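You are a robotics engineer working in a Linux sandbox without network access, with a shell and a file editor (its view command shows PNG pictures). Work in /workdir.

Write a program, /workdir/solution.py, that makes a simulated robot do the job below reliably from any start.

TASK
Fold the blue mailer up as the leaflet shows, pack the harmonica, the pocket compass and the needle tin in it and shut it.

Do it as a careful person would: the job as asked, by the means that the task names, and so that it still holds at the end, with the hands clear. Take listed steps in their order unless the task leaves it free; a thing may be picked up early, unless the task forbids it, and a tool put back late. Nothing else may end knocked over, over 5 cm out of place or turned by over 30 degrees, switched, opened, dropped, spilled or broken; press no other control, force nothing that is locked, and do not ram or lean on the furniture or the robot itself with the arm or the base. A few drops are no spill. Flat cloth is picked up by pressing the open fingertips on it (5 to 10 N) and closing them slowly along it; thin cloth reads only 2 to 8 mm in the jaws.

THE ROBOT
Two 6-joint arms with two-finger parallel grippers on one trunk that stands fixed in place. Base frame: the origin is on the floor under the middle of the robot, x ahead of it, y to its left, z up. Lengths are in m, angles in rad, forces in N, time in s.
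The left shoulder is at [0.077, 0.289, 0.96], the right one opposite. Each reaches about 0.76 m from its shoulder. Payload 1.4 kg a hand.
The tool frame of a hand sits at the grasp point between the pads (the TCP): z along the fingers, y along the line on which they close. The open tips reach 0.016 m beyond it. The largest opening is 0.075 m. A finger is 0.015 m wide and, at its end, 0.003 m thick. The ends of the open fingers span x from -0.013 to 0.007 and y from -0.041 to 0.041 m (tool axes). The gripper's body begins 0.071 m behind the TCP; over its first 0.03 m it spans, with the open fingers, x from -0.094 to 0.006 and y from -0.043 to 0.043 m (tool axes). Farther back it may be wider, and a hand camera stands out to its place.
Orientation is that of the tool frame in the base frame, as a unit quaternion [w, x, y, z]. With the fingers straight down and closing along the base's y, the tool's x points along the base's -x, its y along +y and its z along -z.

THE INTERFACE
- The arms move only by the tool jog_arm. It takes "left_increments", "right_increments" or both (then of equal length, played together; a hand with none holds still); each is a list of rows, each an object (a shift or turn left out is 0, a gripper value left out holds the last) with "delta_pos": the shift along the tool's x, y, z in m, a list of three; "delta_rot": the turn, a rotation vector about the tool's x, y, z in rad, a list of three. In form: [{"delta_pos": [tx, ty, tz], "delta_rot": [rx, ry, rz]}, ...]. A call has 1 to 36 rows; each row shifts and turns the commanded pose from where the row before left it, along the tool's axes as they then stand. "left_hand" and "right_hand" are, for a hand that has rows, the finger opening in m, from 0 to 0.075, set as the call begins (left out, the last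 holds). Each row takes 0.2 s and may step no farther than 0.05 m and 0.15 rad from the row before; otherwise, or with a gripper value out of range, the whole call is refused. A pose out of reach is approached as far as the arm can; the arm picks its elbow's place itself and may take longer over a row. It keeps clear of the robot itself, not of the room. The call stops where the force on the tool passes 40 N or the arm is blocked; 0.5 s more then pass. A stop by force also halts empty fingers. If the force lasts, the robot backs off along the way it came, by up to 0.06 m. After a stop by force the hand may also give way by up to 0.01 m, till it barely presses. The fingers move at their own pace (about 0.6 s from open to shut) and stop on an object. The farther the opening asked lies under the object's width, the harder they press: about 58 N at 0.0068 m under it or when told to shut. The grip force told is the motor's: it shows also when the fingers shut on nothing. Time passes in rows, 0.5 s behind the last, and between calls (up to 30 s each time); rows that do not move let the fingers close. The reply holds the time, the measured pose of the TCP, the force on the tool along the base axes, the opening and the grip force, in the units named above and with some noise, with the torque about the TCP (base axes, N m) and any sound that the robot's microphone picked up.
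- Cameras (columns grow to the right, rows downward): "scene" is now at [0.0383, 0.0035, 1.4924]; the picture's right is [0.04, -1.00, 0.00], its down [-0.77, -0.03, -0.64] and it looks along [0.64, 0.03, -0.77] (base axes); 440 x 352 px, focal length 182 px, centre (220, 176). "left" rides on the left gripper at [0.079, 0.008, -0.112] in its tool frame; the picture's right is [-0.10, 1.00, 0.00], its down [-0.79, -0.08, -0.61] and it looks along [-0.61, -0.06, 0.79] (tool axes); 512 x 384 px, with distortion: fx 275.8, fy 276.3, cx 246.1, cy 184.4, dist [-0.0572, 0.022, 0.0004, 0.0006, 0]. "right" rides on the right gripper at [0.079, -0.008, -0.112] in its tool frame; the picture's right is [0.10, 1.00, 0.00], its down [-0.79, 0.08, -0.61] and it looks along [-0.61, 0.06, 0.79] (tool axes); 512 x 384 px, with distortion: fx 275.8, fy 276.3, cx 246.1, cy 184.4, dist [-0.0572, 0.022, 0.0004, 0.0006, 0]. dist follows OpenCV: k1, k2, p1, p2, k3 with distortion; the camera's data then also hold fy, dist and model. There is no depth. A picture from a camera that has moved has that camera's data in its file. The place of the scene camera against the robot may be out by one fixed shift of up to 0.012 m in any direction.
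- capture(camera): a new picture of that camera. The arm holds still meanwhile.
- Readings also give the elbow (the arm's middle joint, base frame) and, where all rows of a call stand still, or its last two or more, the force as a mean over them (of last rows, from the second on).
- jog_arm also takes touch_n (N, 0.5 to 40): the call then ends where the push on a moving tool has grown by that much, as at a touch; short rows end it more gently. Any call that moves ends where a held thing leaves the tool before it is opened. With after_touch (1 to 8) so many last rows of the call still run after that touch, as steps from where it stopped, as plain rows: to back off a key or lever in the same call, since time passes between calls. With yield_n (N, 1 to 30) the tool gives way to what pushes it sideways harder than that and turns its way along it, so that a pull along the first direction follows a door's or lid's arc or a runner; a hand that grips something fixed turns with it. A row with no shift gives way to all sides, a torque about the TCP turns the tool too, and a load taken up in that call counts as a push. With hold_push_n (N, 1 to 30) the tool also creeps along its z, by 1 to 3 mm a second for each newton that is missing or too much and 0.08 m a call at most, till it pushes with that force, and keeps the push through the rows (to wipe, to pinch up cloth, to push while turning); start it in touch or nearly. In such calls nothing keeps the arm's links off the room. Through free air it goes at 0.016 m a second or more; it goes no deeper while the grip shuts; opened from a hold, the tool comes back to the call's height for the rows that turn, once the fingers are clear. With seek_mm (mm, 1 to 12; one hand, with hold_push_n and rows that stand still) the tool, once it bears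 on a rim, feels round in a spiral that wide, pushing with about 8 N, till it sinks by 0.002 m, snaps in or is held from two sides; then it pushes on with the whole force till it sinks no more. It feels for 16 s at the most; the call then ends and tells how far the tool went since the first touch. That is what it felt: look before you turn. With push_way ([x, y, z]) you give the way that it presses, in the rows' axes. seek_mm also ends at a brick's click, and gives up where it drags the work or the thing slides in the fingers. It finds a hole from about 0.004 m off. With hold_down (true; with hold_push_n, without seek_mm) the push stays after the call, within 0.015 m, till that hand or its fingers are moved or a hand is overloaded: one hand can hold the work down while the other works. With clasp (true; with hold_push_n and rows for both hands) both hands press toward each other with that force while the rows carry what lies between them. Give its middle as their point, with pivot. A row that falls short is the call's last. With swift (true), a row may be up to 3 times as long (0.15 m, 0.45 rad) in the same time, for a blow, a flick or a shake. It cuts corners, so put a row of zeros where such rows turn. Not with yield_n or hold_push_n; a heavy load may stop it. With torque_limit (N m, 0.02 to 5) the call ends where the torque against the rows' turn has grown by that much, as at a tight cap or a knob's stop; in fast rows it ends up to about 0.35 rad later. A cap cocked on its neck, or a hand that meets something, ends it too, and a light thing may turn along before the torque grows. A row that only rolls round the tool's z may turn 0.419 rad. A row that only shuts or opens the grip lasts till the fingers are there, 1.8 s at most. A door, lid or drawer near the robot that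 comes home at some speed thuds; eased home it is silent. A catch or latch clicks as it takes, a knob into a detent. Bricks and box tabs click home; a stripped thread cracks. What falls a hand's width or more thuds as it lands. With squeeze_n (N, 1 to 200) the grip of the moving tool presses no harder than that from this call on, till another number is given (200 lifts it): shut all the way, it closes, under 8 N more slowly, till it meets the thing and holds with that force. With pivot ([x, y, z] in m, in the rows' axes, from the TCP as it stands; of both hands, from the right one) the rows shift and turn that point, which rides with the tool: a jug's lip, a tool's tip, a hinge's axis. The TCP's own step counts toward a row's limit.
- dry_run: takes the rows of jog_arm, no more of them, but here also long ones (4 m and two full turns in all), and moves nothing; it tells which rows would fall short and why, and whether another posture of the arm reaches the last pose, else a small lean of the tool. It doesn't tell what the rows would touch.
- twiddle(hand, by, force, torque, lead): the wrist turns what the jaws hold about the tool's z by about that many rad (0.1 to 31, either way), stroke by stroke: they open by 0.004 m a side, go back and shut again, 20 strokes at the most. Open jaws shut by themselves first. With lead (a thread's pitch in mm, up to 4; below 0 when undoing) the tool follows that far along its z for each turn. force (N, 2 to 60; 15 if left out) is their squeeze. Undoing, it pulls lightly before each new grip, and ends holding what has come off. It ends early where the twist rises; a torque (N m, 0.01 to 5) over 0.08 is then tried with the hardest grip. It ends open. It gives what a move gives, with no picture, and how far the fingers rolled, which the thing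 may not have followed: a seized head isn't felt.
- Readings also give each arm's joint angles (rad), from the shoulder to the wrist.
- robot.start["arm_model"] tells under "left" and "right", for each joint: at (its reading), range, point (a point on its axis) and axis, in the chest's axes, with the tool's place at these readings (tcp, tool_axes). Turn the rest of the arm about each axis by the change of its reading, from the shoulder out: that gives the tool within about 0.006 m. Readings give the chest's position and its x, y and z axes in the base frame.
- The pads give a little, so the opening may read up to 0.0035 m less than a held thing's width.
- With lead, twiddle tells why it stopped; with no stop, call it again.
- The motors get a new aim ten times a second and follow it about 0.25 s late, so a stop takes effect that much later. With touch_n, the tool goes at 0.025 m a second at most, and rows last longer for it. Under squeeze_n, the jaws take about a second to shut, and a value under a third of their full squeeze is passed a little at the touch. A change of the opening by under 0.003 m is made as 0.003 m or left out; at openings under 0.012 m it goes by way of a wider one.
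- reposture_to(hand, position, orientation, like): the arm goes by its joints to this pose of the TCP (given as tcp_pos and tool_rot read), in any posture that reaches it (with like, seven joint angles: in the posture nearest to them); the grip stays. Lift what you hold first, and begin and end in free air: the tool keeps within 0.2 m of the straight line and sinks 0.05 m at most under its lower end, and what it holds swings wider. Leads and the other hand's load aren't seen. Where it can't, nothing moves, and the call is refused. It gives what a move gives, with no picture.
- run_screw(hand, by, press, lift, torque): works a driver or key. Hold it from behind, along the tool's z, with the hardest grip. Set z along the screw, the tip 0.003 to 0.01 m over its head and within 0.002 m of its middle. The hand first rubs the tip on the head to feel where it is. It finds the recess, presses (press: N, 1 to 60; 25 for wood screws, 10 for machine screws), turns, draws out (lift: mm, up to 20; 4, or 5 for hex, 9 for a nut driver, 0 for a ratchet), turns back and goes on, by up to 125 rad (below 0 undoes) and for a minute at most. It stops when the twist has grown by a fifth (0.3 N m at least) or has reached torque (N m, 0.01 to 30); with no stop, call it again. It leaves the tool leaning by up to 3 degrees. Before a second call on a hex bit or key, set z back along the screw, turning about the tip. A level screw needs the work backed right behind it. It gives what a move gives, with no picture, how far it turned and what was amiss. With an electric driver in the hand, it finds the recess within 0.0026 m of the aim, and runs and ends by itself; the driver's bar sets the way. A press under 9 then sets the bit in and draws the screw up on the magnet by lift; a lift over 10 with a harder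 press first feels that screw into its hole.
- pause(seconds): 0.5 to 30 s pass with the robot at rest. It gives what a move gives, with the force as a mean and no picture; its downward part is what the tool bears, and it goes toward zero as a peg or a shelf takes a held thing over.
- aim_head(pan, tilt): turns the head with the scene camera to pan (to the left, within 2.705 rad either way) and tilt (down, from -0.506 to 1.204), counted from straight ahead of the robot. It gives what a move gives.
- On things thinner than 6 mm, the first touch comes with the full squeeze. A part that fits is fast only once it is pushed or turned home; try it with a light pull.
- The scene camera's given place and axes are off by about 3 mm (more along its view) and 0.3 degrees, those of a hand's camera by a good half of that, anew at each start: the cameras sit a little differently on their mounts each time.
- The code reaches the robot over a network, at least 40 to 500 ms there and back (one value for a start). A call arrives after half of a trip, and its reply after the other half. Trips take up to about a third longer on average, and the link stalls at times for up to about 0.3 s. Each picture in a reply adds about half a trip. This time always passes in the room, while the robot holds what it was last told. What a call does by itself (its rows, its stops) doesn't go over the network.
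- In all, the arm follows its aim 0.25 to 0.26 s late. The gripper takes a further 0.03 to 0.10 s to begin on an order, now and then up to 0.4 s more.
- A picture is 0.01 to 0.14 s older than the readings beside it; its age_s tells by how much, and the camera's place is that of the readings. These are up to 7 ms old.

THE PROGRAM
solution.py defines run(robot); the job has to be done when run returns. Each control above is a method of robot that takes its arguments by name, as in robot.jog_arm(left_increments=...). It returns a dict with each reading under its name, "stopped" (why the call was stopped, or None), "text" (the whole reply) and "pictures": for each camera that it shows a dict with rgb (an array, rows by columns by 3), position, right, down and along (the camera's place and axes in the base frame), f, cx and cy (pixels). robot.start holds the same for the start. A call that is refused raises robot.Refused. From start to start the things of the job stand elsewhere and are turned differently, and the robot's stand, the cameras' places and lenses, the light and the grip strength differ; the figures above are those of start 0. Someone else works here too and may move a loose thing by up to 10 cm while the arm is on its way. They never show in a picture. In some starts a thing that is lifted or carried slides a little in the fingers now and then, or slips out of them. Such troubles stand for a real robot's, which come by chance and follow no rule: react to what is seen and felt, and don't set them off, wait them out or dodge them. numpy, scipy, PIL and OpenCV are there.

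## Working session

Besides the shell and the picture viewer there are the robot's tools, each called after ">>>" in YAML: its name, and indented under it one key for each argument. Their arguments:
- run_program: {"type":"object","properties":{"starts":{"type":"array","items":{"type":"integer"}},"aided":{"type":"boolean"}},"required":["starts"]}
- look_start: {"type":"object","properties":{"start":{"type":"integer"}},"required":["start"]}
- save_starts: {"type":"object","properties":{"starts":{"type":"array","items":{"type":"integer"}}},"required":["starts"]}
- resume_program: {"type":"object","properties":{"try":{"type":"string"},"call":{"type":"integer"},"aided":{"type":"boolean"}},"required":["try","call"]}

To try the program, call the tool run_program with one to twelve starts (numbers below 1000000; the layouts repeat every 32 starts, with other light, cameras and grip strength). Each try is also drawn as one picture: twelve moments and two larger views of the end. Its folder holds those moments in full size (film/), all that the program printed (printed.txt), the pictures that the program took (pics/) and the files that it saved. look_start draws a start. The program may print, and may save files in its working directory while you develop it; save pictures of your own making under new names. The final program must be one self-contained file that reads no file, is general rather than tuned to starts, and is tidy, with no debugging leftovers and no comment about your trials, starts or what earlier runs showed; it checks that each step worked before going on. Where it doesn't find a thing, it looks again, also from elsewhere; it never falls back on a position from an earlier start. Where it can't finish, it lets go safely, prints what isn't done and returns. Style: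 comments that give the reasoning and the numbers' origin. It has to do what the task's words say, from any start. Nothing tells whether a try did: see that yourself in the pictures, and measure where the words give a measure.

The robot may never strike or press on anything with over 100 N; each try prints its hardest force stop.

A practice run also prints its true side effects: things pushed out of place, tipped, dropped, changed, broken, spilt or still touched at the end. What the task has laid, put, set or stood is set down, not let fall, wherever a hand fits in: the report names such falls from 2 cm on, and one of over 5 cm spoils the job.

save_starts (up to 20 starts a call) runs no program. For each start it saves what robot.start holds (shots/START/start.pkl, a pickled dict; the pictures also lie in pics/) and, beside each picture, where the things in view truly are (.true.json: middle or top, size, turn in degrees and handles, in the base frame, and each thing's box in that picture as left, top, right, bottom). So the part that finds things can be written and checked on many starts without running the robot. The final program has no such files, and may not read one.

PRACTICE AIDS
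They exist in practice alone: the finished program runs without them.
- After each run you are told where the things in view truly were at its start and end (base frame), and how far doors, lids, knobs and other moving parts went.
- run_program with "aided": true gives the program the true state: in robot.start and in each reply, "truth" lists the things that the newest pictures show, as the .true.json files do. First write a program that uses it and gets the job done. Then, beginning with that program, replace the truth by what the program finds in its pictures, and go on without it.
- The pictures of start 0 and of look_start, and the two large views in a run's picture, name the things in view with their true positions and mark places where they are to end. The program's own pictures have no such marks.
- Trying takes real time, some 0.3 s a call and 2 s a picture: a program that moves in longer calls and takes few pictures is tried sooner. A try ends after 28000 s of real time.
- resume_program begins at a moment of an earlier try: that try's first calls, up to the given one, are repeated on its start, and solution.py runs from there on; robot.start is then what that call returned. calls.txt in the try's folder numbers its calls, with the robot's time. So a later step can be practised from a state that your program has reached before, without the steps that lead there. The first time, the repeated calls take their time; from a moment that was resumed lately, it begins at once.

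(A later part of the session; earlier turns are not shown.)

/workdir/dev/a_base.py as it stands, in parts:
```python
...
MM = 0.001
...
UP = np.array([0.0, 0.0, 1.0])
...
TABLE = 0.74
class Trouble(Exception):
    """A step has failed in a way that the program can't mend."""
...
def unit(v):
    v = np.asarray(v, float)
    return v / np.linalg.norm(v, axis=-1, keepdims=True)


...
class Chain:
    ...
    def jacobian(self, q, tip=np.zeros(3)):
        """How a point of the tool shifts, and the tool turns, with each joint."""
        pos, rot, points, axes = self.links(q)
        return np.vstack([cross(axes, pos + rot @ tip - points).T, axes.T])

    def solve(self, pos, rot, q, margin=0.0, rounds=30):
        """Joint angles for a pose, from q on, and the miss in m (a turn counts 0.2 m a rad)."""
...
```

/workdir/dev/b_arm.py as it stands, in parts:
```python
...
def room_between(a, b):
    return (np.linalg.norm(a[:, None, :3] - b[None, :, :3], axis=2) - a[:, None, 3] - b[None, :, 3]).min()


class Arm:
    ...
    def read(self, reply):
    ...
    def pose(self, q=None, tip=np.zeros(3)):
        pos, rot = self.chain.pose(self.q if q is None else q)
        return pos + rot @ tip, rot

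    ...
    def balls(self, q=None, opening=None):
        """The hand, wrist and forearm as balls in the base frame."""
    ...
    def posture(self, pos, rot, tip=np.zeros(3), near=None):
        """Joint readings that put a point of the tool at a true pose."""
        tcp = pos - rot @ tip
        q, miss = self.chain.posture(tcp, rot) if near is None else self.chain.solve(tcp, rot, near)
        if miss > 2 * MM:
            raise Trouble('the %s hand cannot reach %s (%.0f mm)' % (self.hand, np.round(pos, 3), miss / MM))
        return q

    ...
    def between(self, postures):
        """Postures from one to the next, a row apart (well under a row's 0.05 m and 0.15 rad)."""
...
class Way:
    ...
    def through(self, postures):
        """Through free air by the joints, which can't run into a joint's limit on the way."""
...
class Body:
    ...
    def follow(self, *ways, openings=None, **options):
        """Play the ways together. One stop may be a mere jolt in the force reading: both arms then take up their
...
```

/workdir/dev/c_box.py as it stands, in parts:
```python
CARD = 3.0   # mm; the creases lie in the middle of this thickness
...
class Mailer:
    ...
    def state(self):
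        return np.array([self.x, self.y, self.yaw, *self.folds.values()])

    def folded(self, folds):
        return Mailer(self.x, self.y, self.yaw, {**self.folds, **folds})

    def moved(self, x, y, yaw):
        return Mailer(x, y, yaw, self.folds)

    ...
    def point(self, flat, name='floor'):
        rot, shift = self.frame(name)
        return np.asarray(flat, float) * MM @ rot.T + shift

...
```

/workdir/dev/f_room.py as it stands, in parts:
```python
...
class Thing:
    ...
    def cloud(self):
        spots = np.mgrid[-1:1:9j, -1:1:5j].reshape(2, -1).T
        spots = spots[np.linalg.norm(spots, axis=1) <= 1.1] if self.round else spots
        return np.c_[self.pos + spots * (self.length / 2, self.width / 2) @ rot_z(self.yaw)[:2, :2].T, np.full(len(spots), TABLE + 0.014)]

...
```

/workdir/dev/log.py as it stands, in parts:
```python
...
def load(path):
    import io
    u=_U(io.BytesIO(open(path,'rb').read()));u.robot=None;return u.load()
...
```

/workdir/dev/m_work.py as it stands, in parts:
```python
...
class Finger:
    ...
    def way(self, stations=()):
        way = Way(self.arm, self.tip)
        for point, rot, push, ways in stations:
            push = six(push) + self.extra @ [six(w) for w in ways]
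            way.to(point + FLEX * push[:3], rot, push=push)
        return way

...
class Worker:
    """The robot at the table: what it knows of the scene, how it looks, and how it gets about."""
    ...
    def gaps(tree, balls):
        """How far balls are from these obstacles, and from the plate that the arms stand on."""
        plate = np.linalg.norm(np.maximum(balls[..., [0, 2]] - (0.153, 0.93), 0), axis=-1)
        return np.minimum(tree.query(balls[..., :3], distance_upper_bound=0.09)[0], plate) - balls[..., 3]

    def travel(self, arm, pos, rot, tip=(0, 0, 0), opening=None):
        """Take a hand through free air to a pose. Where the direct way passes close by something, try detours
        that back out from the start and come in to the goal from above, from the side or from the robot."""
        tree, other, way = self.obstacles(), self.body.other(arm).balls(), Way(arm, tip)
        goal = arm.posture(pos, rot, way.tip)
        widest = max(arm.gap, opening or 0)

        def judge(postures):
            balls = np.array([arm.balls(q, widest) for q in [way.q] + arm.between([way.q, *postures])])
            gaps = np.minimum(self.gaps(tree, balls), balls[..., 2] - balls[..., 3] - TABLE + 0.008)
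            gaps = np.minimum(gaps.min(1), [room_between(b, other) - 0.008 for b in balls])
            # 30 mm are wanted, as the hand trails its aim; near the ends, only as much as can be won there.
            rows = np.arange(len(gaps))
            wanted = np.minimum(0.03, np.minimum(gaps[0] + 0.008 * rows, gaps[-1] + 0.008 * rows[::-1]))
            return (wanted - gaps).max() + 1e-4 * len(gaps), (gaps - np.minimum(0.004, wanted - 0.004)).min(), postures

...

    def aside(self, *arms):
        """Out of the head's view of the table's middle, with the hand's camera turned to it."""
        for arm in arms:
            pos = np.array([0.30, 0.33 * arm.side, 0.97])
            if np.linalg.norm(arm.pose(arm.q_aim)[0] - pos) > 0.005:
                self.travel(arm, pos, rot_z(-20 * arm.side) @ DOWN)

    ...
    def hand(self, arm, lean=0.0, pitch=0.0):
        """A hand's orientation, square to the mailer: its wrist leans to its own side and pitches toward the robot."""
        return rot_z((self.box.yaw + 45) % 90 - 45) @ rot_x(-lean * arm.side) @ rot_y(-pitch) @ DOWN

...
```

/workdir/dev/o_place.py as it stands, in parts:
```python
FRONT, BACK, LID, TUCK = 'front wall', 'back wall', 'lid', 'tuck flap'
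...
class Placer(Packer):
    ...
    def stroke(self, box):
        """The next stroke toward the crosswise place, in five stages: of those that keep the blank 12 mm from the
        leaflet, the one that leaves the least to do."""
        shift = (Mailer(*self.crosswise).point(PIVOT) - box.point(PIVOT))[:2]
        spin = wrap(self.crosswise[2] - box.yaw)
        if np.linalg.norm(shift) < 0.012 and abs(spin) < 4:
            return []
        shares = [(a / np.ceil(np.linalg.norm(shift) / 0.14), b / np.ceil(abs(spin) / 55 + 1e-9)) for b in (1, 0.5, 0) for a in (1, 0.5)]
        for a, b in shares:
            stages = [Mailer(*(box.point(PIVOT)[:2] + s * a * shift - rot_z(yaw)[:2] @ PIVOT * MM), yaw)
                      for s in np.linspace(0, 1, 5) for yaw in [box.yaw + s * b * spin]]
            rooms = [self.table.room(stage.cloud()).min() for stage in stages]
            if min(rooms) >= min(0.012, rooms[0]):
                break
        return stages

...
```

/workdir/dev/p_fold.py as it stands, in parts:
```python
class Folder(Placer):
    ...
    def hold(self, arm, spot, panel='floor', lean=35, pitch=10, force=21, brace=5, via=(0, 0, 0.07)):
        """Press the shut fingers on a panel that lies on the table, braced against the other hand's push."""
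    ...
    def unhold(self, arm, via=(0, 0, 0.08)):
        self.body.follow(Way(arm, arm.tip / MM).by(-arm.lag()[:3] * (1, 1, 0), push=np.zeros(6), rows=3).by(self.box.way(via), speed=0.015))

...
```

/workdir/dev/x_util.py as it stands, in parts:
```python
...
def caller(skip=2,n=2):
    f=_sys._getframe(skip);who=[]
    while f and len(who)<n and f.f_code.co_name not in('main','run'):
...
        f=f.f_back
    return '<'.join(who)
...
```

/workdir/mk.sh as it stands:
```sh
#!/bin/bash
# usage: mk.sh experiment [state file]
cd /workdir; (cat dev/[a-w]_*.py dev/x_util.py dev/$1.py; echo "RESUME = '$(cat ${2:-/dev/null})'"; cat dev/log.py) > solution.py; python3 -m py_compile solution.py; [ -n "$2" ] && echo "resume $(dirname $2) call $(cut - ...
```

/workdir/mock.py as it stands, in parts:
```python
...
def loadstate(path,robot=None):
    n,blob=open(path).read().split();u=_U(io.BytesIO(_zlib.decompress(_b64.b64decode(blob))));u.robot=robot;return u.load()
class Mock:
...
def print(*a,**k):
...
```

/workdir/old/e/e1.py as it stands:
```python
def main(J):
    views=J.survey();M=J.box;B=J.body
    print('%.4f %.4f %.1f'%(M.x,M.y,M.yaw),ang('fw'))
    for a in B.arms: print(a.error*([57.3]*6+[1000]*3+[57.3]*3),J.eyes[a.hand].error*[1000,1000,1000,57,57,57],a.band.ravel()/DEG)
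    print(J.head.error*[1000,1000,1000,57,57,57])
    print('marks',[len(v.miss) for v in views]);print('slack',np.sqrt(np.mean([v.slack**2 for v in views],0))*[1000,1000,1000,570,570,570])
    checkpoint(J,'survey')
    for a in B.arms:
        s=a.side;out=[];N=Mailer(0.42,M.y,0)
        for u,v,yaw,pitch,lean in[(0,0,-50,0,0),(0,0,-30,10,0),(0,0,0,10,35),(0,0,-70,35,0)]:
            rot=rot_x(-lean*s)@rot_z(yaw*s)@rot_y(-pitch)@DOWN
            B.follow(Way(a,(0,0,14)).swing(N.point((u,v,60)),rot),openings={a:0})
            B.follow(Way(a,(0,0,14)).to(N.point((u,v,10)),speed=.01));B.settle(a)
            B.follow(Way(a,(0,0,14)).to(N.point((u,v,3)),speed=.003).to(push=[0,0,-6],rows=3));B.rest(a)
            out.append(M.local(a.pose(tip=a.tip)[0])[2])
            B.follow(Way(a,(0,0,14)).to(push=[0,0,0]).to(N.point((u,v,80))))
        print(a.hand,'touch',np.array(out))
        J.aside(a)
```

```bash
cd /workdir; cat dev/q_job.py dev/x_util.py dev/e1.py dev/log.py mock.py
```

```text
class Job(Folder):
    """The steps of the leaflet, each one checked."""

    def fold_of(self, *names):
        self.measure(None, *self.arms, loose=names)
        return self.box.folds[names[0]]

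    def start_flap(self, arm, name, edge, moment):
        for attempt in range(5):
            self.lift(arm, name, edge, moment, end_on=12 + attempt)
            if self.fold_of(name) > 9:
                return
        raise Trouble('the %s does not come off the table' % name)

    def start_front(self):
        left, right = self.arms
        self.hold(left, (-5, 25))
        self.start_flap(right, FRONT, (-114.3, 25), 0.24)
        self.unhold(left)
        for _ in range(3):
            if self.box.folds[FRONT] > 16:
                break
            self.hold(left, (15, 25), force=18, brace=2)
            self.tilt_up(right, FRONT, (-105, 25), 50)
            self.fold_of(FRONT)
            self.unhold(left)
        self.aside(left)

    def start_tuck(self):
        left, right = self.arms
        self.hold(right, (165, 0), LID)
        self.start_flap(left, TUCK, (271.2, 0), 0.2)
        self.unhold(right)

    def fold_back(self):
        left, right = self.arms
        self.hold(right, (-20, 0), force=19, brace=0, lean=42)
        self.raise_lid(left)
        self.push_back_wall(left)
        self.unhold(right)
        self.fold_of(BACK)

    def fold_front(self):
        left, right = self.arms
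        self.aside(right)
        self.hold(left, (15, 70), force=18, brace=2, lean=2, pitch=28, via=(-0.012, 0.05, 0.1))
        self.tilt_up(right, FRONT, (-99, -22), 146, seconds=15)
        self.unhold(left, via=(-0.01, 0.02, 0.11))
        self.fold_of(FRONT)

    def turn_round(self):
        self.aside(self.right)
        self.pinch_front(self.left)
        self.move_to(self.left, self.lengthwise)

    def fold_ears(self, arm):
        holder = self.body.other(arm)
        self.press_down(holder)
        self.push_flap(arm, arm.hand + ' front ear')
        self.push_flap(arm, arm.hand + ' back ear')
        self.let_go(holder)

    def fold_side(self, arm):
        holder = self.body.other(arm)
        self.press_down(holder)
        self.tilt_up(arm, arm.hand + ' outer wall', (0, 203 * arm.side), 88, pitch=15, holder=holder)
        clicked = self.roll_in(arm)
        self.let_go(holder)
        if not clicked:
            raise Trouble('the %s side has not clicked home' % arm.hand)
        self.box = self.box.folded({name: 90 for name in (FRONT, BACK, arm.hand + ' front ear', arm.hand + ' back ear')})
        self.fast |= {arm.hand + name for name in (' outer wall', ' wall top', ' inner wall', ' front ear', ' back ear')}

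    def right_ears(self):
        self.fold_ears(self.right)
        self.aside(self.left)

    def left_ears(self):
        self.pinch_front(self.right)
        self.fold_ears(self.left)
        self.aside(self.right)

    def right_side(self):
        self.pinch_ear(self.left)
        self.fold_side(self.right)
        self.aside(self.left)

    def left_side(self):
        self.pinch_side(self.right)
        self.move_to(self.right, self.lengthwise)
        self.fold_side(self.left)
        self.fast |= {FRONT, BACK}
        self.aside(*self.arms)
        self.measure(None, *self.arms)

    def pack_all(self):
        harmonica, compass, tin = self.things
        self.pack(harmonica, 23, 0, 12, lean=19)
        self.pack(compass, -18, -26, 22)
        self.pack(tin, -18, 30, 22)

    def fold_wings(self):
        for arm in self.arms:
            holder = self.body.other(arm)
            self.aside(arm)
            self.pinch_front(holder)
            self.press_down(holder)
            self.push_flap(arm, arm.hand + ' lid wing')
            if arm is self.right:
                self.aside(arm)
                self.move_to(holder, self.crosswise)
            self.let_go(holder)
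        self.aside(self.left)

    def shut(self):
        """The right hand bends the tuck flap over and leads it in behind the front wall, while the left one cups
        the corner between back wall and lid; then the right one presses the lid home."""
        body, (left, right), chain = self.body, self.arms, (LID, TUCK)
        self.approach(left, lambda: (self.box.point((84, 0, 65)), self.hand(left, 52, 10)), (4, 0, 15), 0, loose=[TUCK])
        body.follow(Way(left, (4, 0, 15)).to(self.box.point((60, 0, 45)), speed=0.008))
        body.settle(left)
        body.follow(Way(left, (4, 0, 15)).to(self.box.point((54, 0, 45)), speed=0.003))
        body.settle(left, rounds=2)

        def edge(bent):
            fold = bent.folds[TUCK]
            force = min(6, 0.1 / (0.057 * np.sin(max(fold, 5) * DEG))) * min(1, (fold - self.box.folds[TUCK]) / 10)
            return bent.point((271.2, 0, 0), TUCK), self.hand(right, 75, 10), -force * UP, [-UP, bent.way((1, 0, 0))]

        paddle = Finger(right, (0, -7, 2), (6, 3))
        self.approach(right, lambda: (edge(self.box)[0] + 0.03 * UP, edge(self.box)[1]), paddle.tip, 0)
        box = self.box
        body.settle(right, within=2 * MM)
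        body.follow(Way(right, paddle.tip).to(*edge(box)[:2], speed=0.005))
        self.steer({paddle: [edge(bent) for bent in box.sweep(chain, (box.folds[LID], box.folds[TUCK]), (4, 88), step=4)]})

        def face(bent):
            normal, along = bent.way(UP, TUCK), bent.way((1, 0, 0), TUCK)
            return (bent.point((252, 0, 0), TUCK), self.hand(right, np.interp(bent.folds[LID], (0, 20), (70, 55)), 10), 2.6 * normal, [normal, along])

        def cup(bent):
            low, lid = bent.point((54, 0, 48)), bent.point([(u, 0, -1) for u in range(144, 195)], LID)
            point = lid[np.abs(np.linalg.norm(lid - low, axis=1) - 0.062).argmin()]
            u, _, w = box.local(point) - box.local(low)
            return point, self.hand(left, np.arctan2(w, -u) / DEG, 8), 1.5 * bent.way(UP, LID), [bent.way(UP, LID), bent.way((1, 0, 0), LID)]

        leader, cupper = Finger(right, (3, -1, 15), (5, 2)), Finger(left, (4, -31, 15), (5, 2))
        body.follow(Way(left).by(box.way((0.04, 0, 0.02))))
        self.steer({leader: [face(bent) for bent in box.sweep(chain, (4, 88), (20, 90), (30, 92), step=3)]})
        point, rot = cup(box.folded({LID: 30}))[:2]
        body.follow(Way(left, cupper.tip).to(point - 0.025 * rot[:, 2], rot, speed=0.015), openings={left: 0.06})
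        body.settle(left, within=2 * MM)
        body.follow(Way(left, cupper.tip).to(point, speed=0.005))
        states = box.sweep(chain, (30, 92), (50, 116), (64, 114), step=3)
        self.steer({leader: [face(bent) for bent in states], cupper: [cup(bent) for bent in states]})

        def top(fold):
            bent = box.folded({LID: fold})
            return bent.point((200, 0, 0), LID), self.hand(right, 40, 10), 2 * bent.way(UP, LID), [bent.way(UP, LID), bent.way((1, 0, 0), LID)]

        presser = Finger(right, leader.tip, (8, 2))
        body.follow(Way(right, leader.tip).by(box.way((-0.03, 0, 0.02)), push=np.zeros(3), speed=0.005).to(box.point((-60, 0, 140)), speed=0.01)
                    .to(*top(48)[:2], speed=0.01))
        self.steer({presser: [top(fold) for fold in range(50, 70, 2)]})
        body.follow(Way(left, cupper.tip).by(box.way((0.05, 0, 0.05)), push=np.zeros(3), speed=0.008))
        self.steer({presser: [top(fold) for fold in [*range(70, 92, 2), 92, 92, 92]]})
        self.robot.pause(seconds=15)
        body.follow(Way(right, leader.tip).by(0.06 * UP, push=np.zeros(3), speed=0.004))
        self.box = box.folded({LID: 90, TUCK: 90})
        self.aside(*self.arms)
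        self.fold_of(LID)

    STEPS = ['take_stock', 'clear_table', 'place_blank', 'start_front', 'start_tuck', 'fold_back', 'fold_front', 'turn_round', 'right_ears',
             'left_ears', 'right_side', 'left_side', 'pack_all', 'fold_wings', 'shut']

import sys as _sys
np.set_printoptions(precision=1,suppress=True,linewidth=200)
VERBOSE=False;KEEP=True;WATCHING=None;_kept=[0]
def C(a): return np.cos(a*DEG)
def S(a): return np.sin(a*DEG)
def caller(skip=2,n=2):
    f=_sys._getframe(skip);who=[]
    while f and len(who)<n and f.f_code.co_name not in('main','run'):
        if f.f_code.co_name not in('approach','fold_of','<lambda>','measure','bend','steer','follow','rest','steps','dry','step','row'): who.append(f.f_code.co_name)
        f=f.f_back
    return '<'.join(who)
def show(arm,tag='',M=None):
    p,R=arm.pose(tip=arm.tip);Q=M.frame()[0].T if M else np.eye(3);lag=arm.lag()
    print(tag,arm.hand[0],'at',M.local(p) if M else p*1000,'lag',Q@lag[:3]*1000,Q@lag[3:]/DEG,'push',Q@arm.push[:3],'F',Q@arm.force,'gap %.1f'%(arm.gap*1000))
def short(k): return ''.join(w[0] for w in k.split())
def tfolds(): return {t['name'][12:]:t['now'] for t in ROBOT.truth.values() if 'now' in t and t['name'].startswith('blue mailer ')}
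def ang(*names):
    T={short(k):v for k,v in tfolds().items()}
    return ' '.join('%s=%.0f'%(n,T[n]) for n in (names or T) if n in T and (names or abs(T[n])>2))
def tmailer(M):
    m=ROBOT.truth['blue mailer']
    y=(m['yaw']+90-M.yaw+90)%180-90+M.yaw
    return Mailer(m['centre'][0],m['centre'][1],y,{**M.folds,**tfolds()})
def overlay(view,M,name=None,k=2):
    im=cv2.resize(view.rgb[:,:,::-1].copy(),None,fx=k,fy=k,interpolation=cv2.INTER_CUBIC)
    for n,p in PANELS.items():
        e=np.roll(p.outline,-1,axis=0)
        rim=np.concatenate([np.linspace(a,b,6,endpoint=False) for a,b in zip(p.outline,e)])
        px=view.project(M.point(rim+UP*CARD/2,n))
        cv2.polylines(im,[np.round((np.clip(px,-3e3,3e3)+.5)*k*8-4).astype(np.int32)],True,(0,255,255),1,cv2.LINE_AA,3)
    if view.marks is not None:
        for p in view.marks[2]: cv2.circle(im,tuple(np.round((p+.5)*k*8-4).astype(int).tolist()),10,(0,0,255),-1,cv2.LINE_AA,3)
    if view.camera.arm: im=im[::-1,::-1].copy()
    if name: cv2.imwrite(name,im)
    return im
def note(*a):
    with open('notes.txt','a') as o: print(ROBOT.n,*a,file=o)
def MEASURED(J,views,prior,doubts,misfit):
    M=J.box
    if not ROBOT.truth:
        note('M',caller(),'%.0f %.0f %.1f'%(M.x*1e3,M.y*1e3,M.yaw),' '.join('%s=%.0f'%(short(k),v) for k,v in M.folds.items() if abs(v)>3),'misfit %.2f'%misfit)
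        if KEEP: keep('m%04d'%ROBOT.n,dict(views=views,prior=prior,doubts=doubts,est=M,truth=None,who=caller()))
        return
    T=tmailer(M);off=getattr(J,'off',np.zeros(2));T=T.moved(T.x+off[0],T.y+off[1],T.yaw)
    e=M.state()-T.state();p=prior.state()-T.state()
    note('M',caller(),'err %.0f %.0f %.1f (prior %.0f %.0f %.1f)'%(e[0]*1e3,e[1]*1e3,e[2],p[0]*1e3,p[1]*1e3,p[2]),
         ' '.join('%s=%.0f%s'%(short(k),T.folds[k],'(%+.0f)'%d if abs(d)>2.5 else '') for k,d in zip(CREASES,e[3:]) if abs(T.folds[k])>3 or abs(d)>2.5),'misfit %.2f'%misfit)
    if KEEP: keep('m%04d'%ROBOT.n,dict(views=views,prior=prior,doubts=doubts,est=M,truth=T,who=caller()))
def WATCH(J,tracks,first):
    if not WATCHING or not any(w in caller(2,4) for w in WATCHING): return
    arm=list(tracks)[0].arm;J.look(arm);Q=J.box.frame()[0].T
    note('  w',first,ang(),*['| at %s push %s lag %s'%(J.box.local(f.arm.pose(tip=f.arm.tip)[0]).round().astype(int),Q@f.arm.push[:3],(Q@f.arm.lag()[:3]*1e3).round().astype(int)) for f in tracks])
def steps(J,last=None):
    for name in J.STEPS[getattr(J,'done',0):]:
        note('=====',name)
        getattr(J,name)();J.done=J.STEPS.index(name)+1
        checkpoint(J,name)
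        if name==last: break
CHEAT=True
def tthing(J,thing):
    t=ROBOT.truth[thing.name];pos=np.array(t['centre'][:2])+getattr(J,'off',0)
    if thing.round: return pos-0.003*rot_z(t['yaw']+90)[:2,0],wrap(t['yaw']+90)
    return pos,(t['yaw']+90)%180-90
_spot,_find=Packer.spot,Packer.find_things
def _spot2(J,arm,thing):
    J.before=thing.pos,thing.yaw;ok=_spot(J,arm,thing)
    if CHEAT and ROBOT.truth: thing.pos,thing.yaw=tthing(J,thing);return True
    return ok
def _find2(J,things,views,tints):
    _find(J,things,views,tints)
    if ROBOT.truth:
        if not hasattr(J,'off'): J.off=np.array([J.box.x,J.box.y])-ROBOT.truth['blue mailer']['centre'][:2];note('off',J.off*1e3)
        note('F',*[(short(t.name),None if t.pos is None else ((t.pos-tthing(J,t)[0])*1e3).round()) for t in things if t.name in ROBOT.truth])
    if KEEP: keep('f%04d'%ROBOT.n,dict(views=views,box=J.box,truth={t.name:tthing(J,t) for t in things if t.name in ROBOT.truth}))
    if CHEAT and ROBOT.truth:
        for t in things: t.pos,t.yaw=tthing(J,t)
Packer.spot,Packer.find_things=_spot2,_find2
def SPOTTED(J,thing,view,score,pos,yaw):
    T=tthing(J,thing) if thing.name in ROBOT.truth else None
    note('S',thing.name,'%.2f'%score,*(((pos-T[0])*1e3,0 if thing.round else round((yaw-T[1]+90)%180-90)) if T else (pos*1e3,yaw)))
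    if KEEP: keep('s%04d'%ROBOT.n,dict(view=view,box=J.box,name=thing.name,before=J.before,truth=T))
def main(J):
    steps(J)

import pickle as _pickle, base64 as _b64, zlib as _zlib, traceback as _tb
class Logged:
    """dev only: counts calls"""
    def __init__(s, robot, n=0):
        s.r = robot; s.start = robot.start; s.Refused = robot.Refused; s.n = n; s.last = robot.start; s.truth = {}
    def __getattr__(s, n):
        if n.startswith('__'): raise AttributeError(n)
        f = getattr(s.r, n)
        def g(**k):
            s.n += 1
            r = f(**k); s.last = r
            for t in r.get('truth', []): s.truth[t['name']] = t
            if 'left_ft_force' in r:
                import sys
                f_ = sys._getframe(1); who = []
                while f_ and len(who) < 12:
                    if f_.f_code.co_name not in ('send', 'follow', 'run', '<genexpr>'): who.append('%s:%d' % (f_.f_code.co_name, f_.f_lineno))
                    if f_.f_code.co_name in ('main', 'work'): break
                    f_ = f_.f_back
                with open('log.txt', 'a') as o:
                    o.write('%d %.1f %s%s L%s %.1f R%s %.1f %s\n' % (s.n, r['t'], 'l' * ('left_increments' in k), 'r' * ('right_increments' in k), np.round(r['left_ft_force']).astype(int), r['left_finger_gap'] * 1e3,
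                            np.round(r['right_ft_force']).astype(int), r['right_finger_gap'] * 1e3, '<'.join(who[:3])))
            return r
        return g
def _dump(o):
    if isinstance(o, (Arm, Body, Camera, Mailer, Chain, Job)) or type(o).__name__ in ('Thing',):
        return o
class _P(_pickle.Pickler):
    def persistent_id(s, o):
        if isinstance(o, Logged): return 'robot'
        if isinstance(o, type) and globals().get(o.__name__) is o and o.__module__ == __name__: return 'cls:' + o.__name__
class _U(_pickle.Unpickler):
    def persistent_load(s, k):
        return s.robot if k == 'robot' else globals()[k[4:]]
def checkpoint(job, name):
    import io
    job.body.reply = None
    f = io.BytesIO(); _P(f).dump(job)
    n = job.body.robot.n
    open('state_%s.txt' % name, 'w').write('%d %s' % (n, _b64.b64encode(_zlib.compress(f.getvalue())).decode()))
    note('== checkpoint', name, 't', job.body.robot.last.get('t'))
def keep(name,obj):
    import io
    f=io.BytesIO();_P(f).dump(obj);open(name+'.pk','wb').write(f.getvalue())
def load(path):
    import io
    u=_U(io.BytesIO(open(path,'rb').read()));u.robot=None;return u.load()
def _gs(s):
    d={k:v for k,v in s.__dict__.items() if k not in('blueness','cardness','tints')};d['rgb']=cv2.imencode('.png',s.rgb)[1];d['hidden']=cv2.imencode('.png',s.hidden)[1];return d
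def _ss(s,d):
    s.__dict__.update(d);s.rgb=cv2.imdecode(d['rgb'],1)
    if 'hidden' in d: s.hidden=cv2.imdecode(d['hidden'],0)
View.__getstate__=_gs;View.__setstate__=_ss
def run(robot):
    import io
    if RESUME:
        n, blob = RESUME.split()
        robot = Logged(robot, int(n))
        u = _U(io.BytesIO(_zlib.decompress(_b64.b64decode(blob)))); u.robot = robot
        job = u.load()
    else:
        robot = Logged(robot); job = Job(robot)
    global ROBOT; ROBOT = robot
    global print
    import builtins;_print=builtins.print
    def print(*a,file=None,**k):
        if file is None: note(*a)
        else: _print(*a,file=file,**k)
    try: main(job)
    except Trouble as e:
        t='TROUBLE %s @ %s'%(e,'<'.join('%s:%d'%(f.name,f.lineno) for f in _tb.extract_tb(e.__traceback__)[:1:-1]));note(t);_print(t)
    else: _print('all steps done')
# kinematic dry run of the whole job from a saved state: python3 mock.py runs/X/state_name.txt ...
exec(open('/workdir/lib.py').read())
import io,time,sys,traceback,builtins
def loadstate(path,robot=None):
    n,blob=open(path).read().split();u=_U(io.BytesIO(_zlib.decompress(_b64.b64decode(blob))));u.robot=robot;return u.load()
class Mock:
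    truth={};n=0;last={};rows=0;tree=None
    def pause(s,**k): pass
STAT={}
def worst(kind,v):
    k=(kind,caller(4,2));STAT[k]=min(STAT.get(k,9e9),v)
_row=Arm.row
def row(a):
    r=_row(a);J=ROBOT.job
    worst('limit '+a.hand[0],np.minimum(a.q_aim-a.chain.low,a.chain.high-a.q_aim).min()/DEG)
    b=a.balls(a.q_told);worst('plate '+a.hand[0],Worker.gaps(NONE,b).min()*1e3)
    o=J.body.other(a);worst('hands told',room_between(b,o.balls(o.q_told))*1e3)
    b=a.balls();worst('hands',room_between(b,o.balls())*1e3)
    if ROBOT.tree is None: ROBOT.tree=cKDTree(J.table.cloud)
    worst('room '+a.hand[0],(ROBOT.tree.query(b[:,:3])[0]-b[:,3]).min()*1e3)
    worst('lag '+a.hand[0],-np.linalg.norm(a.pose(a.q_told)[0]-a.pose(a.q_aim)[0])*1e3)
    return r
Arm.row=row;NONE=cKDTree(np.zeros((1,3)))
LIM={'limit':3,'plate':4,'hands':14,'room':12,'lag':-155}
def report():
    for (kind,who),v in STAT.items():
        if v<LIM[kind.split()[0]]: print('     !',kind,'%.0f'%v,who)
    STAT.clear()
def send(body,rows,openings=None,**k):
    ROBOT.n+=1;ROBOT.rows+=len(next(iter(rows.values())))
    for a,o in (openings or {}).items(): a.opening=a.gap=float(o)
    for a in rows: a.q=a.q_aim.copy()
    if k.get('squeeze_n')==2: body.heard='click'
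Body.send=send
Body.settle=lambda s,*a,**k:None
Job.measure=lambda s,*a,**k:None
Job.spot=lambda s,*a:True
Job.offset=lambda s,*a:0.0
Job.in_box=lambda s,*a:True
Job.holds=lambda s,*a:True
_close=Folder.close_on
def close_on(s,arm,name):
    try: _close(s,arm,name)
    except Trouble:
        pos, rot = arm.pose(arm.q_aim, np.array(TIP) * MM)
        s.held = name, s.box.local(pos, name), s.box.frame(name)[0].T @ rot
Job.close_on=close_on
def print(*a,**k):
    if not str(a[0]).startswith(('   pinch','   seat','   pick','   park','   !!')): builtins.print(*a,**k)
def dry(J,first=None,last=None):
    global ROBOT;ROBOT=J.robot=J.body.robot=Mock();ROBOT.job=J
    for name in J.STEPS[J.done:]:
        t=time.time();n=ROBOT.n
        try: getattr(J,name)()
        except Trouble as e:
            report();print('TROUBLE',name,e,'<'.join('%s:%d'%(f.name,f.lineno) for f in traceback.extract_tb(e.__traceback__)[:0:-1]));return False
        report()
        if VERB: print('==',name,ROBOT.n-n,'calls %.1fs'%(time.time()-t))
        if name==last: break
    return True
VERB=False
if __name__=='__main__':
    for p in sys.argv[1:]:
        print('####',p);J=loadstate(p);J.choose_places() if J.done==1 else 0;dry(J)
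```

```bash
cd /workdir; python3 - <<'E'
import re
p='dev/o_place.py';s=open(p).read()
s=s.replace("""        shares = [(a / np.ceil(np.linalg.norm(shift) / 0.14), b / np.ceil(abs(spin) / 55 + 1e-9)) for b in (1, 0.5, 0) for a in (1, 0.5)]
""","""        shares = [(a / (np.linalg.norm(shift) // 0.14 + 1), b / (abs(spin) // 55 + 1)) for b in (1, 0.5, 0) for a in (1, 0.5)]
""")
open(p,'w').write(s)
p='dev/q_job.py';s=open(p).read()
s=s.replace("self.hold(left, (15, 70), force=18, brace=2, lean=2, pitch=28, via=(-0.012, 0.05, 0.1))","self.hold(left, (15, 62), force=18, brace=2, lean=2, pitch=18, via=(-0.012, 0.03, 0.1))")
open(p,'w').write(s)
E
cat lib.py; ./mk.sh e1; time python3 mock.py runs/06[02]*/state_take_stock.txt
```

```text
import glob
_src=''.join(open(f).read() for f in sorted(glob.glob('/workdir/dev/[a-w]_*.py')))+open('/workdir/dev/x_util.py').read()+open('/workdir/dev/log.py').read()
exec(compile(_src,'lib','exec'))
#### runs/060_start24/state_take_stock.txt
   edge 0.285 C 0.420 -0.030 span [-520.  520.]
TROUBLE fold_front the left hand finds no free way travel:1072<approach:1498<hold:1509<fold_front:1821
#### runs/062_start0/state_take_stock.txt
   edge 0.285 C 0.420 -0.030 span [-520.  520.]
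TROUBLE fold_front the left hand finds no free way travel:1072<approach:1498<hold:1509<fold_front:1821
#### runs/062_start13/state_take_stock.txt
   edge 0.290 C 0.420 0.050 span [-425.  610.]
TROUBLE fold_front the left hand finds no free way travel:1072<approach:1498<hold:1509<fold_front:1821
#### runs/062_start2/state_take_stock.txt
   edge 0.240 C 0.420 0.020 span [-475.  575.]
     ! lag r -156 hold<start_tuck
TROUBLE fold_front the left hand finds no free way travel:1072<approach:1498<hold:1509<fold_front:1821
#### runs/062_start22/state_take_stock.txt
   edge 0.330 C 0.430 -0.027 span [-515.  520.]
     ! hands told 4 travel<hold
     ! hands 8 travel<hold
     ! hands 8 hold<start_front
TROUBLE fold_front the left hand finds no free way travel:1072<approach:1498<hold:1509<fold_front:1821
real	0m13.202s
user	0m13.282s
sys	0m0.071s
```

```bash
cd /workdir; cat room.py | head -40; python3 - <<'E'
import json,glob
for s in range(32):
    f=sorted(glob.glob(f'shots/{s}/pics/*scene*.true.json'))
    d=json.load(open(f[0]))
    d=d if isinstance(d,list) else d.get('things',d)
    if s==0: print([t['name'] for t in d if 'now' not in t])
    o=[]
    for t in d:
        if any(k in t['name'] for k in('leaflet',)) or t['name']=='blue mailer':
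            o.append((t['name'][:7],[round(v*1000) for v in t.get('centre',t.get('top',[0,0]))[:2]],round(t.get('yaw',0))))
    print(s,o)
E
```

```text
exec(open('/workdir/lib.py').read())
import pickle,sys
ims=[]
for n in map(int,sys.argv[1:]):
    s=pickle.load(open(f'shots/{n}/start.pkl','rb'))
    v=View(Camera(s,'scene'),s['pictures']['scene'])
    im=v.from_above(v.rgb,(0.5,0),0.8,0.004,TABLE)[::-1,::-1,::-1].copy()
    def P(x,y): return int((0.8-y)/0.004),int((1.3-x)/0.004)
    for y in(-0.6,-0.4,-0.2,0,0.2,0.4,0.6): cv2.line(im,P(0,y),P(1,y),(0,255,255),1)
    for x in(0.2,0.4,0.6,0.8): cv2.line(im,P(x,-.8),P(x,.8),(0,255,255),1)
    im=im[75:300];cv2.putText(im,str(n),(5,20),0,.7,(0,0,255),2);ims.append(im)
cv2.imwrite('v/a.png',np.vstack([np.hstack(ims[i:i+4]) for i in range(0,len(ims),4)]))
['blue mailer', 'harmonica', 'blue mailer inside', 'pocket compass', 'needle tin', 'copper shield can']
0 [('blue ma', [397, 24], -75)]
1 [('blue ma', [460, 112], -35)]
2 [('blue ma', [453, 195], -161)]
3 [('blue ma', [475, 105], -94)]
4 [('blue ma', [323, -31], -105)]
5 [('blue ma', [454, -12], -37)]
6 [('blue ma', [488, -32], -156)]
7 [('blue ma', [348, -14], -104)]
8 [('blue ma', [359, 73], -116)]
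9 [('blue ma', [376, 114], -56)]
10 [('blue ma', [415, 92], -70)]
11 [('blue ma', [398, 12], -60)]
12 [('blue ma', [476, -4], -138)]
13 [('blue ma', [469, 72], -18)]
14 [('blue ma', [486, 125], -118)]
15 [('blue ma', [447, -31], 114)]
16 [('blue ma', [473, 192], 62)]
17 [('blue ma', [385, 20], -74)]
18 [('blue ma', [459, 13], -111)]
19 [('blue ma', [413, 85], -124)]
20 [('blue ma', [447, 61], -82)]
21 [('blue ma', [371, -4], -118)]
22 [('blue ma', [545, 51], 40)]
23 [('blue ma', [472, -164], -62)]
24 [('blue ma', [516, 25], 5)]
25 [('blue ma', [454, -143], -103)]
26 [('blue ma', [319, -1], -107)]
27 [('blue ma', [366, -30], -98)]
28 [('blue ma', [519, 11], 83)]
29 [('blue ma', [443, 99], -130)]
30 [('blue ma', [475, -51], -101)]
31 [('blue ma', [400, 94], -42)]
```

```bash
cd /workdir; cat > t1.py <<'E'
exec(open('/workdir/mock.py').read().split("if __name__")[0])
J=loadstate('runs/061_start24/state_fold_back.txt');ROBOT=J.robot=J.body.robot=Mock();ROBOT.job=J
print(J.box.state())
L=J.left;tip=np.array((5,3,14))*MM
for x in (0.42,0.39):
  J.box=J.box.moved(x,-0.03,90)
  for pitch in (10,18,24,28):
    for lean in (2,-6):
      for u,v in ((15,70),(15,55),(5,62),(0,40),(15,40)):
        rot=J.hand(L,lean,pitch);p=J.box.point((u,v,CARD));o=[]
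        for folds in ({},{BACK:92,LID:10},{FRONT:146}):
            tree=cKDTree(J.box.folded(folds).cloud()[J.box.folded(folds).cloud()[:,2]>TABLE+0.01])
            q=L.posture(p,rot,tip);b=L.balls(q,0)
            o.append((tree.query(b[:,:3])[0]-b[:,3]).min()*1e3)
        tq=q+L.chain.jacobian(q,tip).T@np.r_[0,-2,-18,0,0,0]/L.STIFFNESS
        print(x,pitch,lean,(u,v),np.array(o),'plate %.0f told %.0f'%(Worker.gaps(NONE,b).min()*1e3,Worker.gaps(NONE,L.balls(tq,0)).min()*1e3))
E
python3 t1.py
```

```text
[ 0.4 -0.  91.9 21.2 82.8  0.8  9.7 -0.7 -0.1  0.2 -0.3 -0.3  0.2  0.4 -0.9  0.8 -0.  -0.1 -0. ]
0.42 10 2 (15, 70) [  0.6 -27.1   0.6] plate 67 told 54
0.42 10 2 (15, 55) [  0.7 -28.    0.7] plate 82 told 68
0.42 10 2 (5, 62) [ 10.7 -30.7  -3.7] plate 75 told 61
0.42 10 2 (0, 40) [ 15.6 -25.5  -4.9] plate 97 told 82
0.42 10 2 (15, 40) [  0.6 -27.1   0.6] plate 97 told 82
0.42 10 -6 (15, 70) [ 13.9 -13.   -3.2] plate 67 told 58
0.42 10 -6 (15, 55) [ 14.  -13.1  -3.3] plate 82 told 72
0.42 10 -6 (5, 62) [23.9 -3.7 -4.2] plate 75 told 66
0.42 10 -6 (0, 40) [28.8  1.1 -3.9] plate 97 told 87
0.42 10 -6 (15, 40) [ 13.9 -12.9  -3.3] plate 97 told 87
0.42 18 2 (15, 70) [  0.5 -27.1   0.5] plate 51 told 31
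0.42 18 2 (15, 55) [  0.8 -28.5   0.8] plate 66 told 45
0.42 18 2 (5, 62) [ 10.6 -24.   -2.9] plate 59 told 39
0.42 18 2 (0, 40) [ 15.5 -25.9  -5.5] plate 81 told 59
0.42 18 2 (15, 40) [  0.6 -27.8   0.6] plate 81 told 59
0.42 18 -6 (15, 70) [13.8 -8.9 -1.5] plate 51 told 36
0.42 18 -6 (15, 55) [ 14.  -12.   -1.5] plate 66 told 50
0.42 18 -6 (5, 62) [23.8 -0.6 -3.2] plate 59 told 43
0.42 18 -6 (0, 40) [28.7  1.1 -4.3] plate 81 told 64
0.42 18 -6 (15, 40) [ 13.8 -13.   -1.6] plate 81 told 64
0.42 24 2 (15, 70) [  0.8 -18.2   0.8] plate 41 told 15
0.42 24 2 (15, 55) [  0.6 -24.3   0.6] plate 56 told 29
0.42 24 2 (5, 62) [ 10.5 -12.9  -3.6] plate 49 told 23
0.42 24 2 (0, 40) [ 15.5 -22.1  -4.5] plate 71 told 43
0.42 24 2 (15, 40) [  0.8 -27.2   0.8] plate 71 told 43
0.42 24 -6 (15, 70) [13.6 -8.8 -1.8] plate 41 told 20
0.42 24 -6 (15, 55) [13.5 -8.2 -1.8] plate 56 told 34
0.42 24 -6 (5, 62) [23.5  0.5 -4.1] plate 49 told 28
0.42 24 -6 (0, 40) [28.6  3.9 -3.5] plate 71 told 48
0.42 24 -6 (15, 40) [ 13.7 -10.3  -1.7] plate 71 told 48
0.42 28 2 (15, 70) [  0.6 -18.    0.5] plate 35 told 5
0.42 28 2 (15, 55) [  0.4 -18.    0.4] plate 50 told 19
0.42 28 2 (5, 62) [ 10.3 -14.2  -2.7] plate 43 told 13
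0.42 28 2 (0, 40) [ 15.3 -12.8  -4.7] plate 65 told 33
0.42 28 2 (15, 40) [  0.6 -25.5   0.5] plate 65 told 32
0.42 28 -6 (15, 70) [13.3 -9.1 -2.4] plate 35 told 11
0.42 28 -6 (15, 55) [13.3 -9.5 -2.5] plate 50 told 24
0.42 28 -6 (5, 62) [23.3  0.2 -3.3] plate 43 told 18
0.42 28 -6 (0, 40) [28.3  5.3 -3.5] plate 65 told 38
0.42 28 -6 (15, 40) [13.4 -9.1 -2.5] plate 65 told 38
0.39 10 2 (15, 70) [  0.6 -27.1   0.6] plate 37 told 25
0.39 10 2 (15, 55) [  0.7 -28.1   0.7] plate 52 told 40
0.39 10 2 (5, 62) [ 10.7 -30.7  -3.7] plate 45 told 33
0.39 10 2 (0, 40) [ 15.6 -25.5  -4.9] plate 67 told 54
0.39 10 2 (15, 40) [  0.6 -27.1   0.6] plate 67 told 54
0.39 10 -6 (15, 70) [ 13.9 -13.   -3.2] plate 37 told 30
0.39 10 -6 (15, 55) [ 14.  -13.   -3.3] plate 52 told 44
0.39 10 -6 (5, 62) [23.9 -3.7 -4.2] plate 45 told 37
0.39 10 -6 (0, 40) [28.8  1.1 -3.9] plate 67 told 58
0.39 10 -6 (15, 40) [ 13.9 -12.9  -3.3] plate 67 told 58
0.39 18 2 (15, 70) [  0.5 -27.1   0.5] plate 21 told 3
0.39 18 2 (15, 55) [  0.8 -28.5   0.8] plate 36 told 17
0.39 18 2 (5, 62) [ 10.6 -24.   -2.9] plate 29 told 11
0.39 18 2 (0, 40) [ 15.5 -25.9  -5.5] plate 51 told 31
0.39 18 2 (15, 40) [  0.6 -27.8   0.6] plate 51 told 31
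0.39 18 -6 (15, 70) [13.8 -8.9 -1.5] plate 21 told 8
0.39 18 -6 (15, 55) [ 14.  -12.   -1.5] plate 36 told 22
0.39 18 -6 (5, 62) [23.8 -0.6 -3.2] plate 29 told 15
0.39 18 -6 (0, 40) [28.7  1.1 -4.3] plate 51 told 36
0.39 18 -6 (15, 40) [ 13.8 -13.   -1.6] plate 51 told 36
0.39 24 2 (15, 70) [  0.8 -18.2   0.8] plate 11 told -12
0.39 24 2 (15, 55) [  0.6 -24.3   0.6] plate 26 told 2
0.39 24 2 (5, 62) [ 10.5 -12.9  -3.6] plate 19 told -5
0.39 24 2 (0, 40) [ 15.5 -22.1  -4.5] plate 41 told 16
0.39 24 2 (15, 40) [  0.8 -27.2   0.8] plate 41 told 15
0.39 24 -6 (15, 70) [13.6 -8.8 -1.8] plate 11 told -7
0.39 24 -6 (15, 55) [13.5 -8.2 -1.8] plate 26 told 6
0.39 24 -6 (5, 62) [23.5  0.5 -4.1] plate 19 told 0
0.39 24 -6 (0, 40) [28.6  3.9 -3.5] plate 41 told 20
0.39 24 -6 (15, 40) [ 13.7 -10.3  -1.7] plate 41 told 20
0.39 28 2 (15, 70) [  0.6 -18.    0.5] plate 5 told -21
0.39 28 2 (15, 55) [  0.4 -18.    0.4] plate 20 told -8
0.39 28 2 (5, 62) [ 10.3 -14.2  -2.7] plate 13 told -14
0.39 28 2 (0, 40) [ 15.3 -12.8  -4.7] plate 35 told 6
0.39 28 2 (15, 40) [  0.6 -25.5   0.5] plate 35 told 5
0.39 28 -6 (15, 70) [13.3 -9.1 -2.4] plate 5 told -17
0.39 28 -6 (15, 55) [13.3 -9.5 -2.5] plate 20 told -3
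0.39 28 -6 (5, 62) [23.3  0.2 -3.3] plate 13 told -9
0.39 28 -6 (0, 40) [28.3  5.3 -3.5] plate 35 told 11
0.39 28 -6 (15, 40) [13.4 -9.1 -2.5] plate 35 told 11
```

```bash
cd /workdir; python3 - <<'E'
p='dev/q_job.py';s=open(p).read()
s=s.replace("self.hold(left, (15, 62), force=18, brace=2, lean=2, pitch=18, via=(-0.012, 0.03, 0.1))","self.hold(left, (19, 55), force=18, brace=2, lean=-5, pitch=16, via=(-0.022, 0.015, 0.085))")
s=s.replace("self.unhold(left, via=(-0.01, 0.02, 0.11))","self.unhold(left, via=(-0.022, 0.015, 0.1))")
open(p,'w').write(s)
E
./mk.sh e1; time python3 mock.py runs/06[02]*/state_take_stock.txt
```

```text
#### runs/060_start24/state_take_stock.txt
   edge 0.285 C 0.420 -0.030 span [-520.  520.]
   travel left 79 (np.float64(0.033862194936718486), np.float64(-0.005962194936718486)) hold<fold_front
TROUBLE fold_front the left hand finds no free way travel:1072<approach:1498<hold:1509<fold_front:1821
#### runs/062_start0/state_take_stock.txt
   edge 0.285 C 0.420 -0.030 span [-520.  520.]
   travel left 79 (np.float64(0.03374690332487135), np.float64(-0.005846903324871348)) hold<fold_front
TROUBLE fold_front the left hand finds no free way travel:1072<approach:1498<hold:1509<fold_front:1821
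#### runs/062_start13/state_take_stock.txt
   edge 0.290 C 0.420 0.050 span [-425.  610.]
   travel left 79 (np.float64(0.03200090016886324), np.float64(-0.0039009001688632425)) hold<fold_front
TROUBLE fold_front the left hand finds no free way travel:1072<approach:1498<hold:1509<fold_front:1821
#### runs/062_start2/state_take_stock.txt
   edge 0.240 C 0.420 0.020 span [-475.  575.]
     ! lag r -156 hold<start_tuck
   travel left 79 (np.float64(0.03188279533511168), np.float64(-0.0037827953351116834)) hold<fold_front
TROUBLE fold_front the left hand finds no free way travel:1072<approach:1498<hold:1509<fold_front:1821
#### runs/062_start22/state_take_stock.txt
   edge 0.330 C 0.430 -0.027 span [-515.  520.]
     ! hands told 4 travel<hold
     ! hands 8 travel<hold
     ! hands 8 hold<start_front
   travel left 79 (np.float64(0.033927312877637374), np.float64(-0.006027312877637373)) hold<fold_front
TROUBLE fold_front the left hand finds no free way travel:1072<approach:1498<hold:1509<fold_front:1821
real	0m13.927s
user	0m14.044s
sys	0m0.064s
```

```bash
cd /workdir; python3 - <<'E'
p='dev/m_work.py';s=open(p).read()
a=s.index("        def judge(postures):");b=s.index("    def aside(self")
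s=s[:a]+'''        ends, random = [(q, *arm.pose(q)) for q in (way.q, goal)], np.random.default_rng(0)

        def judge(shifts):
            postures = [arm.chain.solve(at + shift, axes, q, 0.05, rounds=6)[0] for (q, at, axes), shift in zip(ends, shifts) if shift.any()]
            balls = np.array([arm.balls(q, widest) for q in [way.q] + arm.between([way.q, *postures, goal])])
            gaps = np.minimum(self.gaps(tree, balls), balls[..., 2] - balls[..., 3] - TABLE + 0.008)
            gaps = np.minimum(gaps.min(1), [room_between(b, other) - 0.008 for b in balls])
            # 30 mm are wanted, as the hand trails its aim; near the ends, only as much as can be won there.
            rows = np.arange(len(gaps))
            lack = np.maximum(np.minimum(0.03, np.minimum(gaps[0] + 0.006 * rows, gaps[-1] + 0.006 * rows[::-1])) - gaps, 0)
            return lack.max() + 0.1 * lack.sum() + 1e-4 * len(gaps), ((gaps > 0.004) | (lack < 0.004)).all(), shifts, postures + [goal]

        def detour(axes, most):
            return unit(random.random(4) ** 3 @ [-axes[:, 2], UP, (0, arm.side, 0), (-1, 0, 0)]) * random.uniform(0.03, most)

        best = judge(np.zeros((2, 3)))
        for attempt in range(300):
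            if best[1] and best[0] < 0.007 + 2e-4 * attempt:
                break
            if attempt > 10 and attempt % 2:
                shifts = best[2] + random.normal(0, 0.03, (2, 3))
            else:
                shifts = np.array([detour(axes, min(0.3, 0.13 + 0.003 * attempt)) * (random.random() < 0.8) for _, _, axes in ends])
            best = min(best, judge(shifts), key=lambda judged: (not judged[1], judged[0]))
        else:
            raise Trouble('the %s hand finds no free way' % arm.hand)
        if attempt > 70: print('   travel', arm.hand, attempt, best[:2], caller())
        self.body.follow(way.through(best[3]), openings=None if opening is None else {arm: opening})

'''+s[b:]
s=s.replace("        widest = max(arm.gap, opening or 0)\n\n        ends","        widest = max(arm.gap, opening or 0)\n        ends")
open(p,'w').write(s)
E
./mk.sh e1; time python3 mock.py runs/06[02]*/state_take_stock.txt
```

```text
#### runs/060_start24/state_take_stock.txt
   edge 0.285 C 0.420 -0.030 span [-520.  520.]
     ! hands told 12 tilt_up<fold_front
     ! hands -3 tilt_up<fold_front
TROUBLE fold_front the hands would meet follow:363<steer:1088<bend:1653<tilt_up:1647<fold_front:1825
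#### runs/062_start0/state_take_stock.txt
   edge 0.285 C 0.420 -0.030 span [-520.  520.]
     ! hands told 14 tilt_up<fold_front
     ! hands -3 tilt_up<fold_front
TROUBLE fold_front the hands would meet follow:363<steer:1088<bend:1653<tilt_up:1647<fold_front:1825
#### runs/062_start13/state_take_stock.txt
   edge 0.290 C 0.420 0.050 span [-425.  610.]
     ! hands told 10 tilt_up<fold_front
     ! hands -3 tilt_up<fold_front
TROUBLE fold_front the hands would meet follow:363<steer:1088<bend:1653<tilt_up:1647<fold_front:1825
#### runs/062_start2/state_take_stock.txt
   edge 0.240 C 0.420 0.020 span [-475.  575.]
     ! lag r -156 hold<start_tuck
     ! hands told 11 tilt_up<fold_front
     ! hands -3 tilt_up<fold_front
TROUBLE fold_front the hands would meet follow:363<steer:1088<bend:1653<tilt_up:1647<fold_front:1825
#### runs/062_start22/state_take_stock.txt
   edge 0.330 C 0.430 -0.027 span [-515.  520.]
     ! hands told 4 travel<hold
     ! hands 8 travel<hold
     ! hands 8 hold<start_front
     ! hands -3 tilt_up<fold_front
TROUBLE fold_front the hands would meet follow:363<steer:1088<bend:1653<tilt_up:1647<fold_front:1825
real	0m12.732s
user	0m12.860s
sys	0m0.068s
```

```bash
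cd /workdir; cat > t1.py <<'E'
exec(open('/workdir/mock.py').read().split("if __name__")[0])
J=loadstate('runs/061_start24/state_fold_back.txt');ROBOT=J.robot=J.body.robot=Mock();ROBOT.job=J
L,R=J.arms;tip=np.array((5,3,14))*MM
for x in (0.42,):
  J.box=J.box.moved(x,-0.03,90)
  for pitch in (16,20,24):
    for lean in (-2,-5):
      for u,v in ((19,55),(19,65),(19,72)):
        rot=J.hand(L,lean,pitch);p=J.box.point((u,v,CARD));o=[]
        q=L.posture(p,rot,tip);b=L.balls(q,0)
        for folds in ({},{FRONT:146}):
            c=J.box.folded(folds).cloud();tree=cKDTree(c[c[:,2]>TABLE+0.01])
            o.append((tree.query(b[:,:3])[0]-b[:,3]).min()*1e3)
        h=[]
        for rv,rp in ((-22,8),(-35,8),(-22,0),(-35,0),(-45,8)):
            bent=J.box.folded({FRONT:146})
            qr=R.posture(bent.point((-99,rv,0),FRONT),J.hand(R,38,rp),np.array((3,-20,16))*MM)
            h.append(room_between(b,R.balls(qr,0.04))*1e3)
        tq=q+L.chain.jacobian(q,tip).T@np.r_[0,-2,-18,0,0,0]/L.STIFFNESS
        print(x,pitch,lean,(u,v),np.array(o),np.array(h),'plate %.0f told %.0f'%(Worker.gaps(NONE,b).min()*1e3,Worker.gaps(NONE,L.balls(tq,0)).min()*1e3))
E
python3 t1.py
```

```text
0.42 16 -2 (19, 55) [3.2 1.9] [-6.   6.1 -0.5 12.  15.8] plate 70 told 53
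0.42 16 -2 (19, 65) [3.4 1.8] [ 3.2 15.8  9.1 21.9 25.6] plate 60 told 44
0.42 16 -2 (19, 72) [3.2 1.6] [ 9.9 22.7 16.  26.8 27.6] plate 53 told 37
0.42 16 -5 (19, 55) [8.3 0.2] [-7.7  5.2 -1.5 11.4 15.2] plate 70 told 55
0.42 16 -5 (19, 65) [8.4 0.2] [ 2.2 15.2  8.4 18.1 20.5] plate 60 told 45
0.42 16 -5 (19, 72) [ 8.2 -0.1] [ 9.2 20.9 15.4 17.  18.7] plate 53 told 39
0.42 20 -2 (19, 55) [3.1 1.4] [ 1.1 13.2  6.8 19.2 22.7] plate 63 told 42
0.42 20 -2 (19, 65) [3.1 1.4] [10.3 22.7 16.3 27.4 27.8] plate 53 told 33
0.42 20 -2 (19, 72) [3.1 1.6] [17.1 27.7 23.1 27.6 27.2] plate 46 told 26
0.42 20 -5 (19, 55) [ 8.1 -0.4] [-0.1 12.2  5.9 18.6 20.8] plate 63 told 44
0.42 20 -5 (19, 65) [ 8.1 -0.4] [ 9.5 20.2 15.7 17.7 18.8] plate 53 told 34
0.42 20 -5 (19, 72) [ 8.1 -0.1] [15.7 18.7 17.4 18.  18.3] plate 46 told 28
0.42 24 -2 (19, 55) [3. 1.] [ 8.1 19.2 14.5 26.8 28.1] plate 56 told 31
0.42 24 -2 (19, 65) [3. 1.] [16.6 27.5 24.  28.8 27.8] plate 46 told 22
0.42 24 -2 (19, 72) [2.9 1. ] [22.9 27.3 27.6 30.1 28.4] plate 39 told 16
0.42 24 -5 (19, 55) [ 7.9 -0.7] [ 5.7 17.5 13.6 18.4 19.2] plate 56 told 33
0.42 24 -5 (19, 65) [ 7.9 -0.7] [14.7 18.6 17.7 19.4 19. ] plate 46 told 24
0.42 24 -5 (19, 72) [ 7.9 -0.8] [18.6 18.4 18.  20.9 19.7] plate 39 told 18
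```

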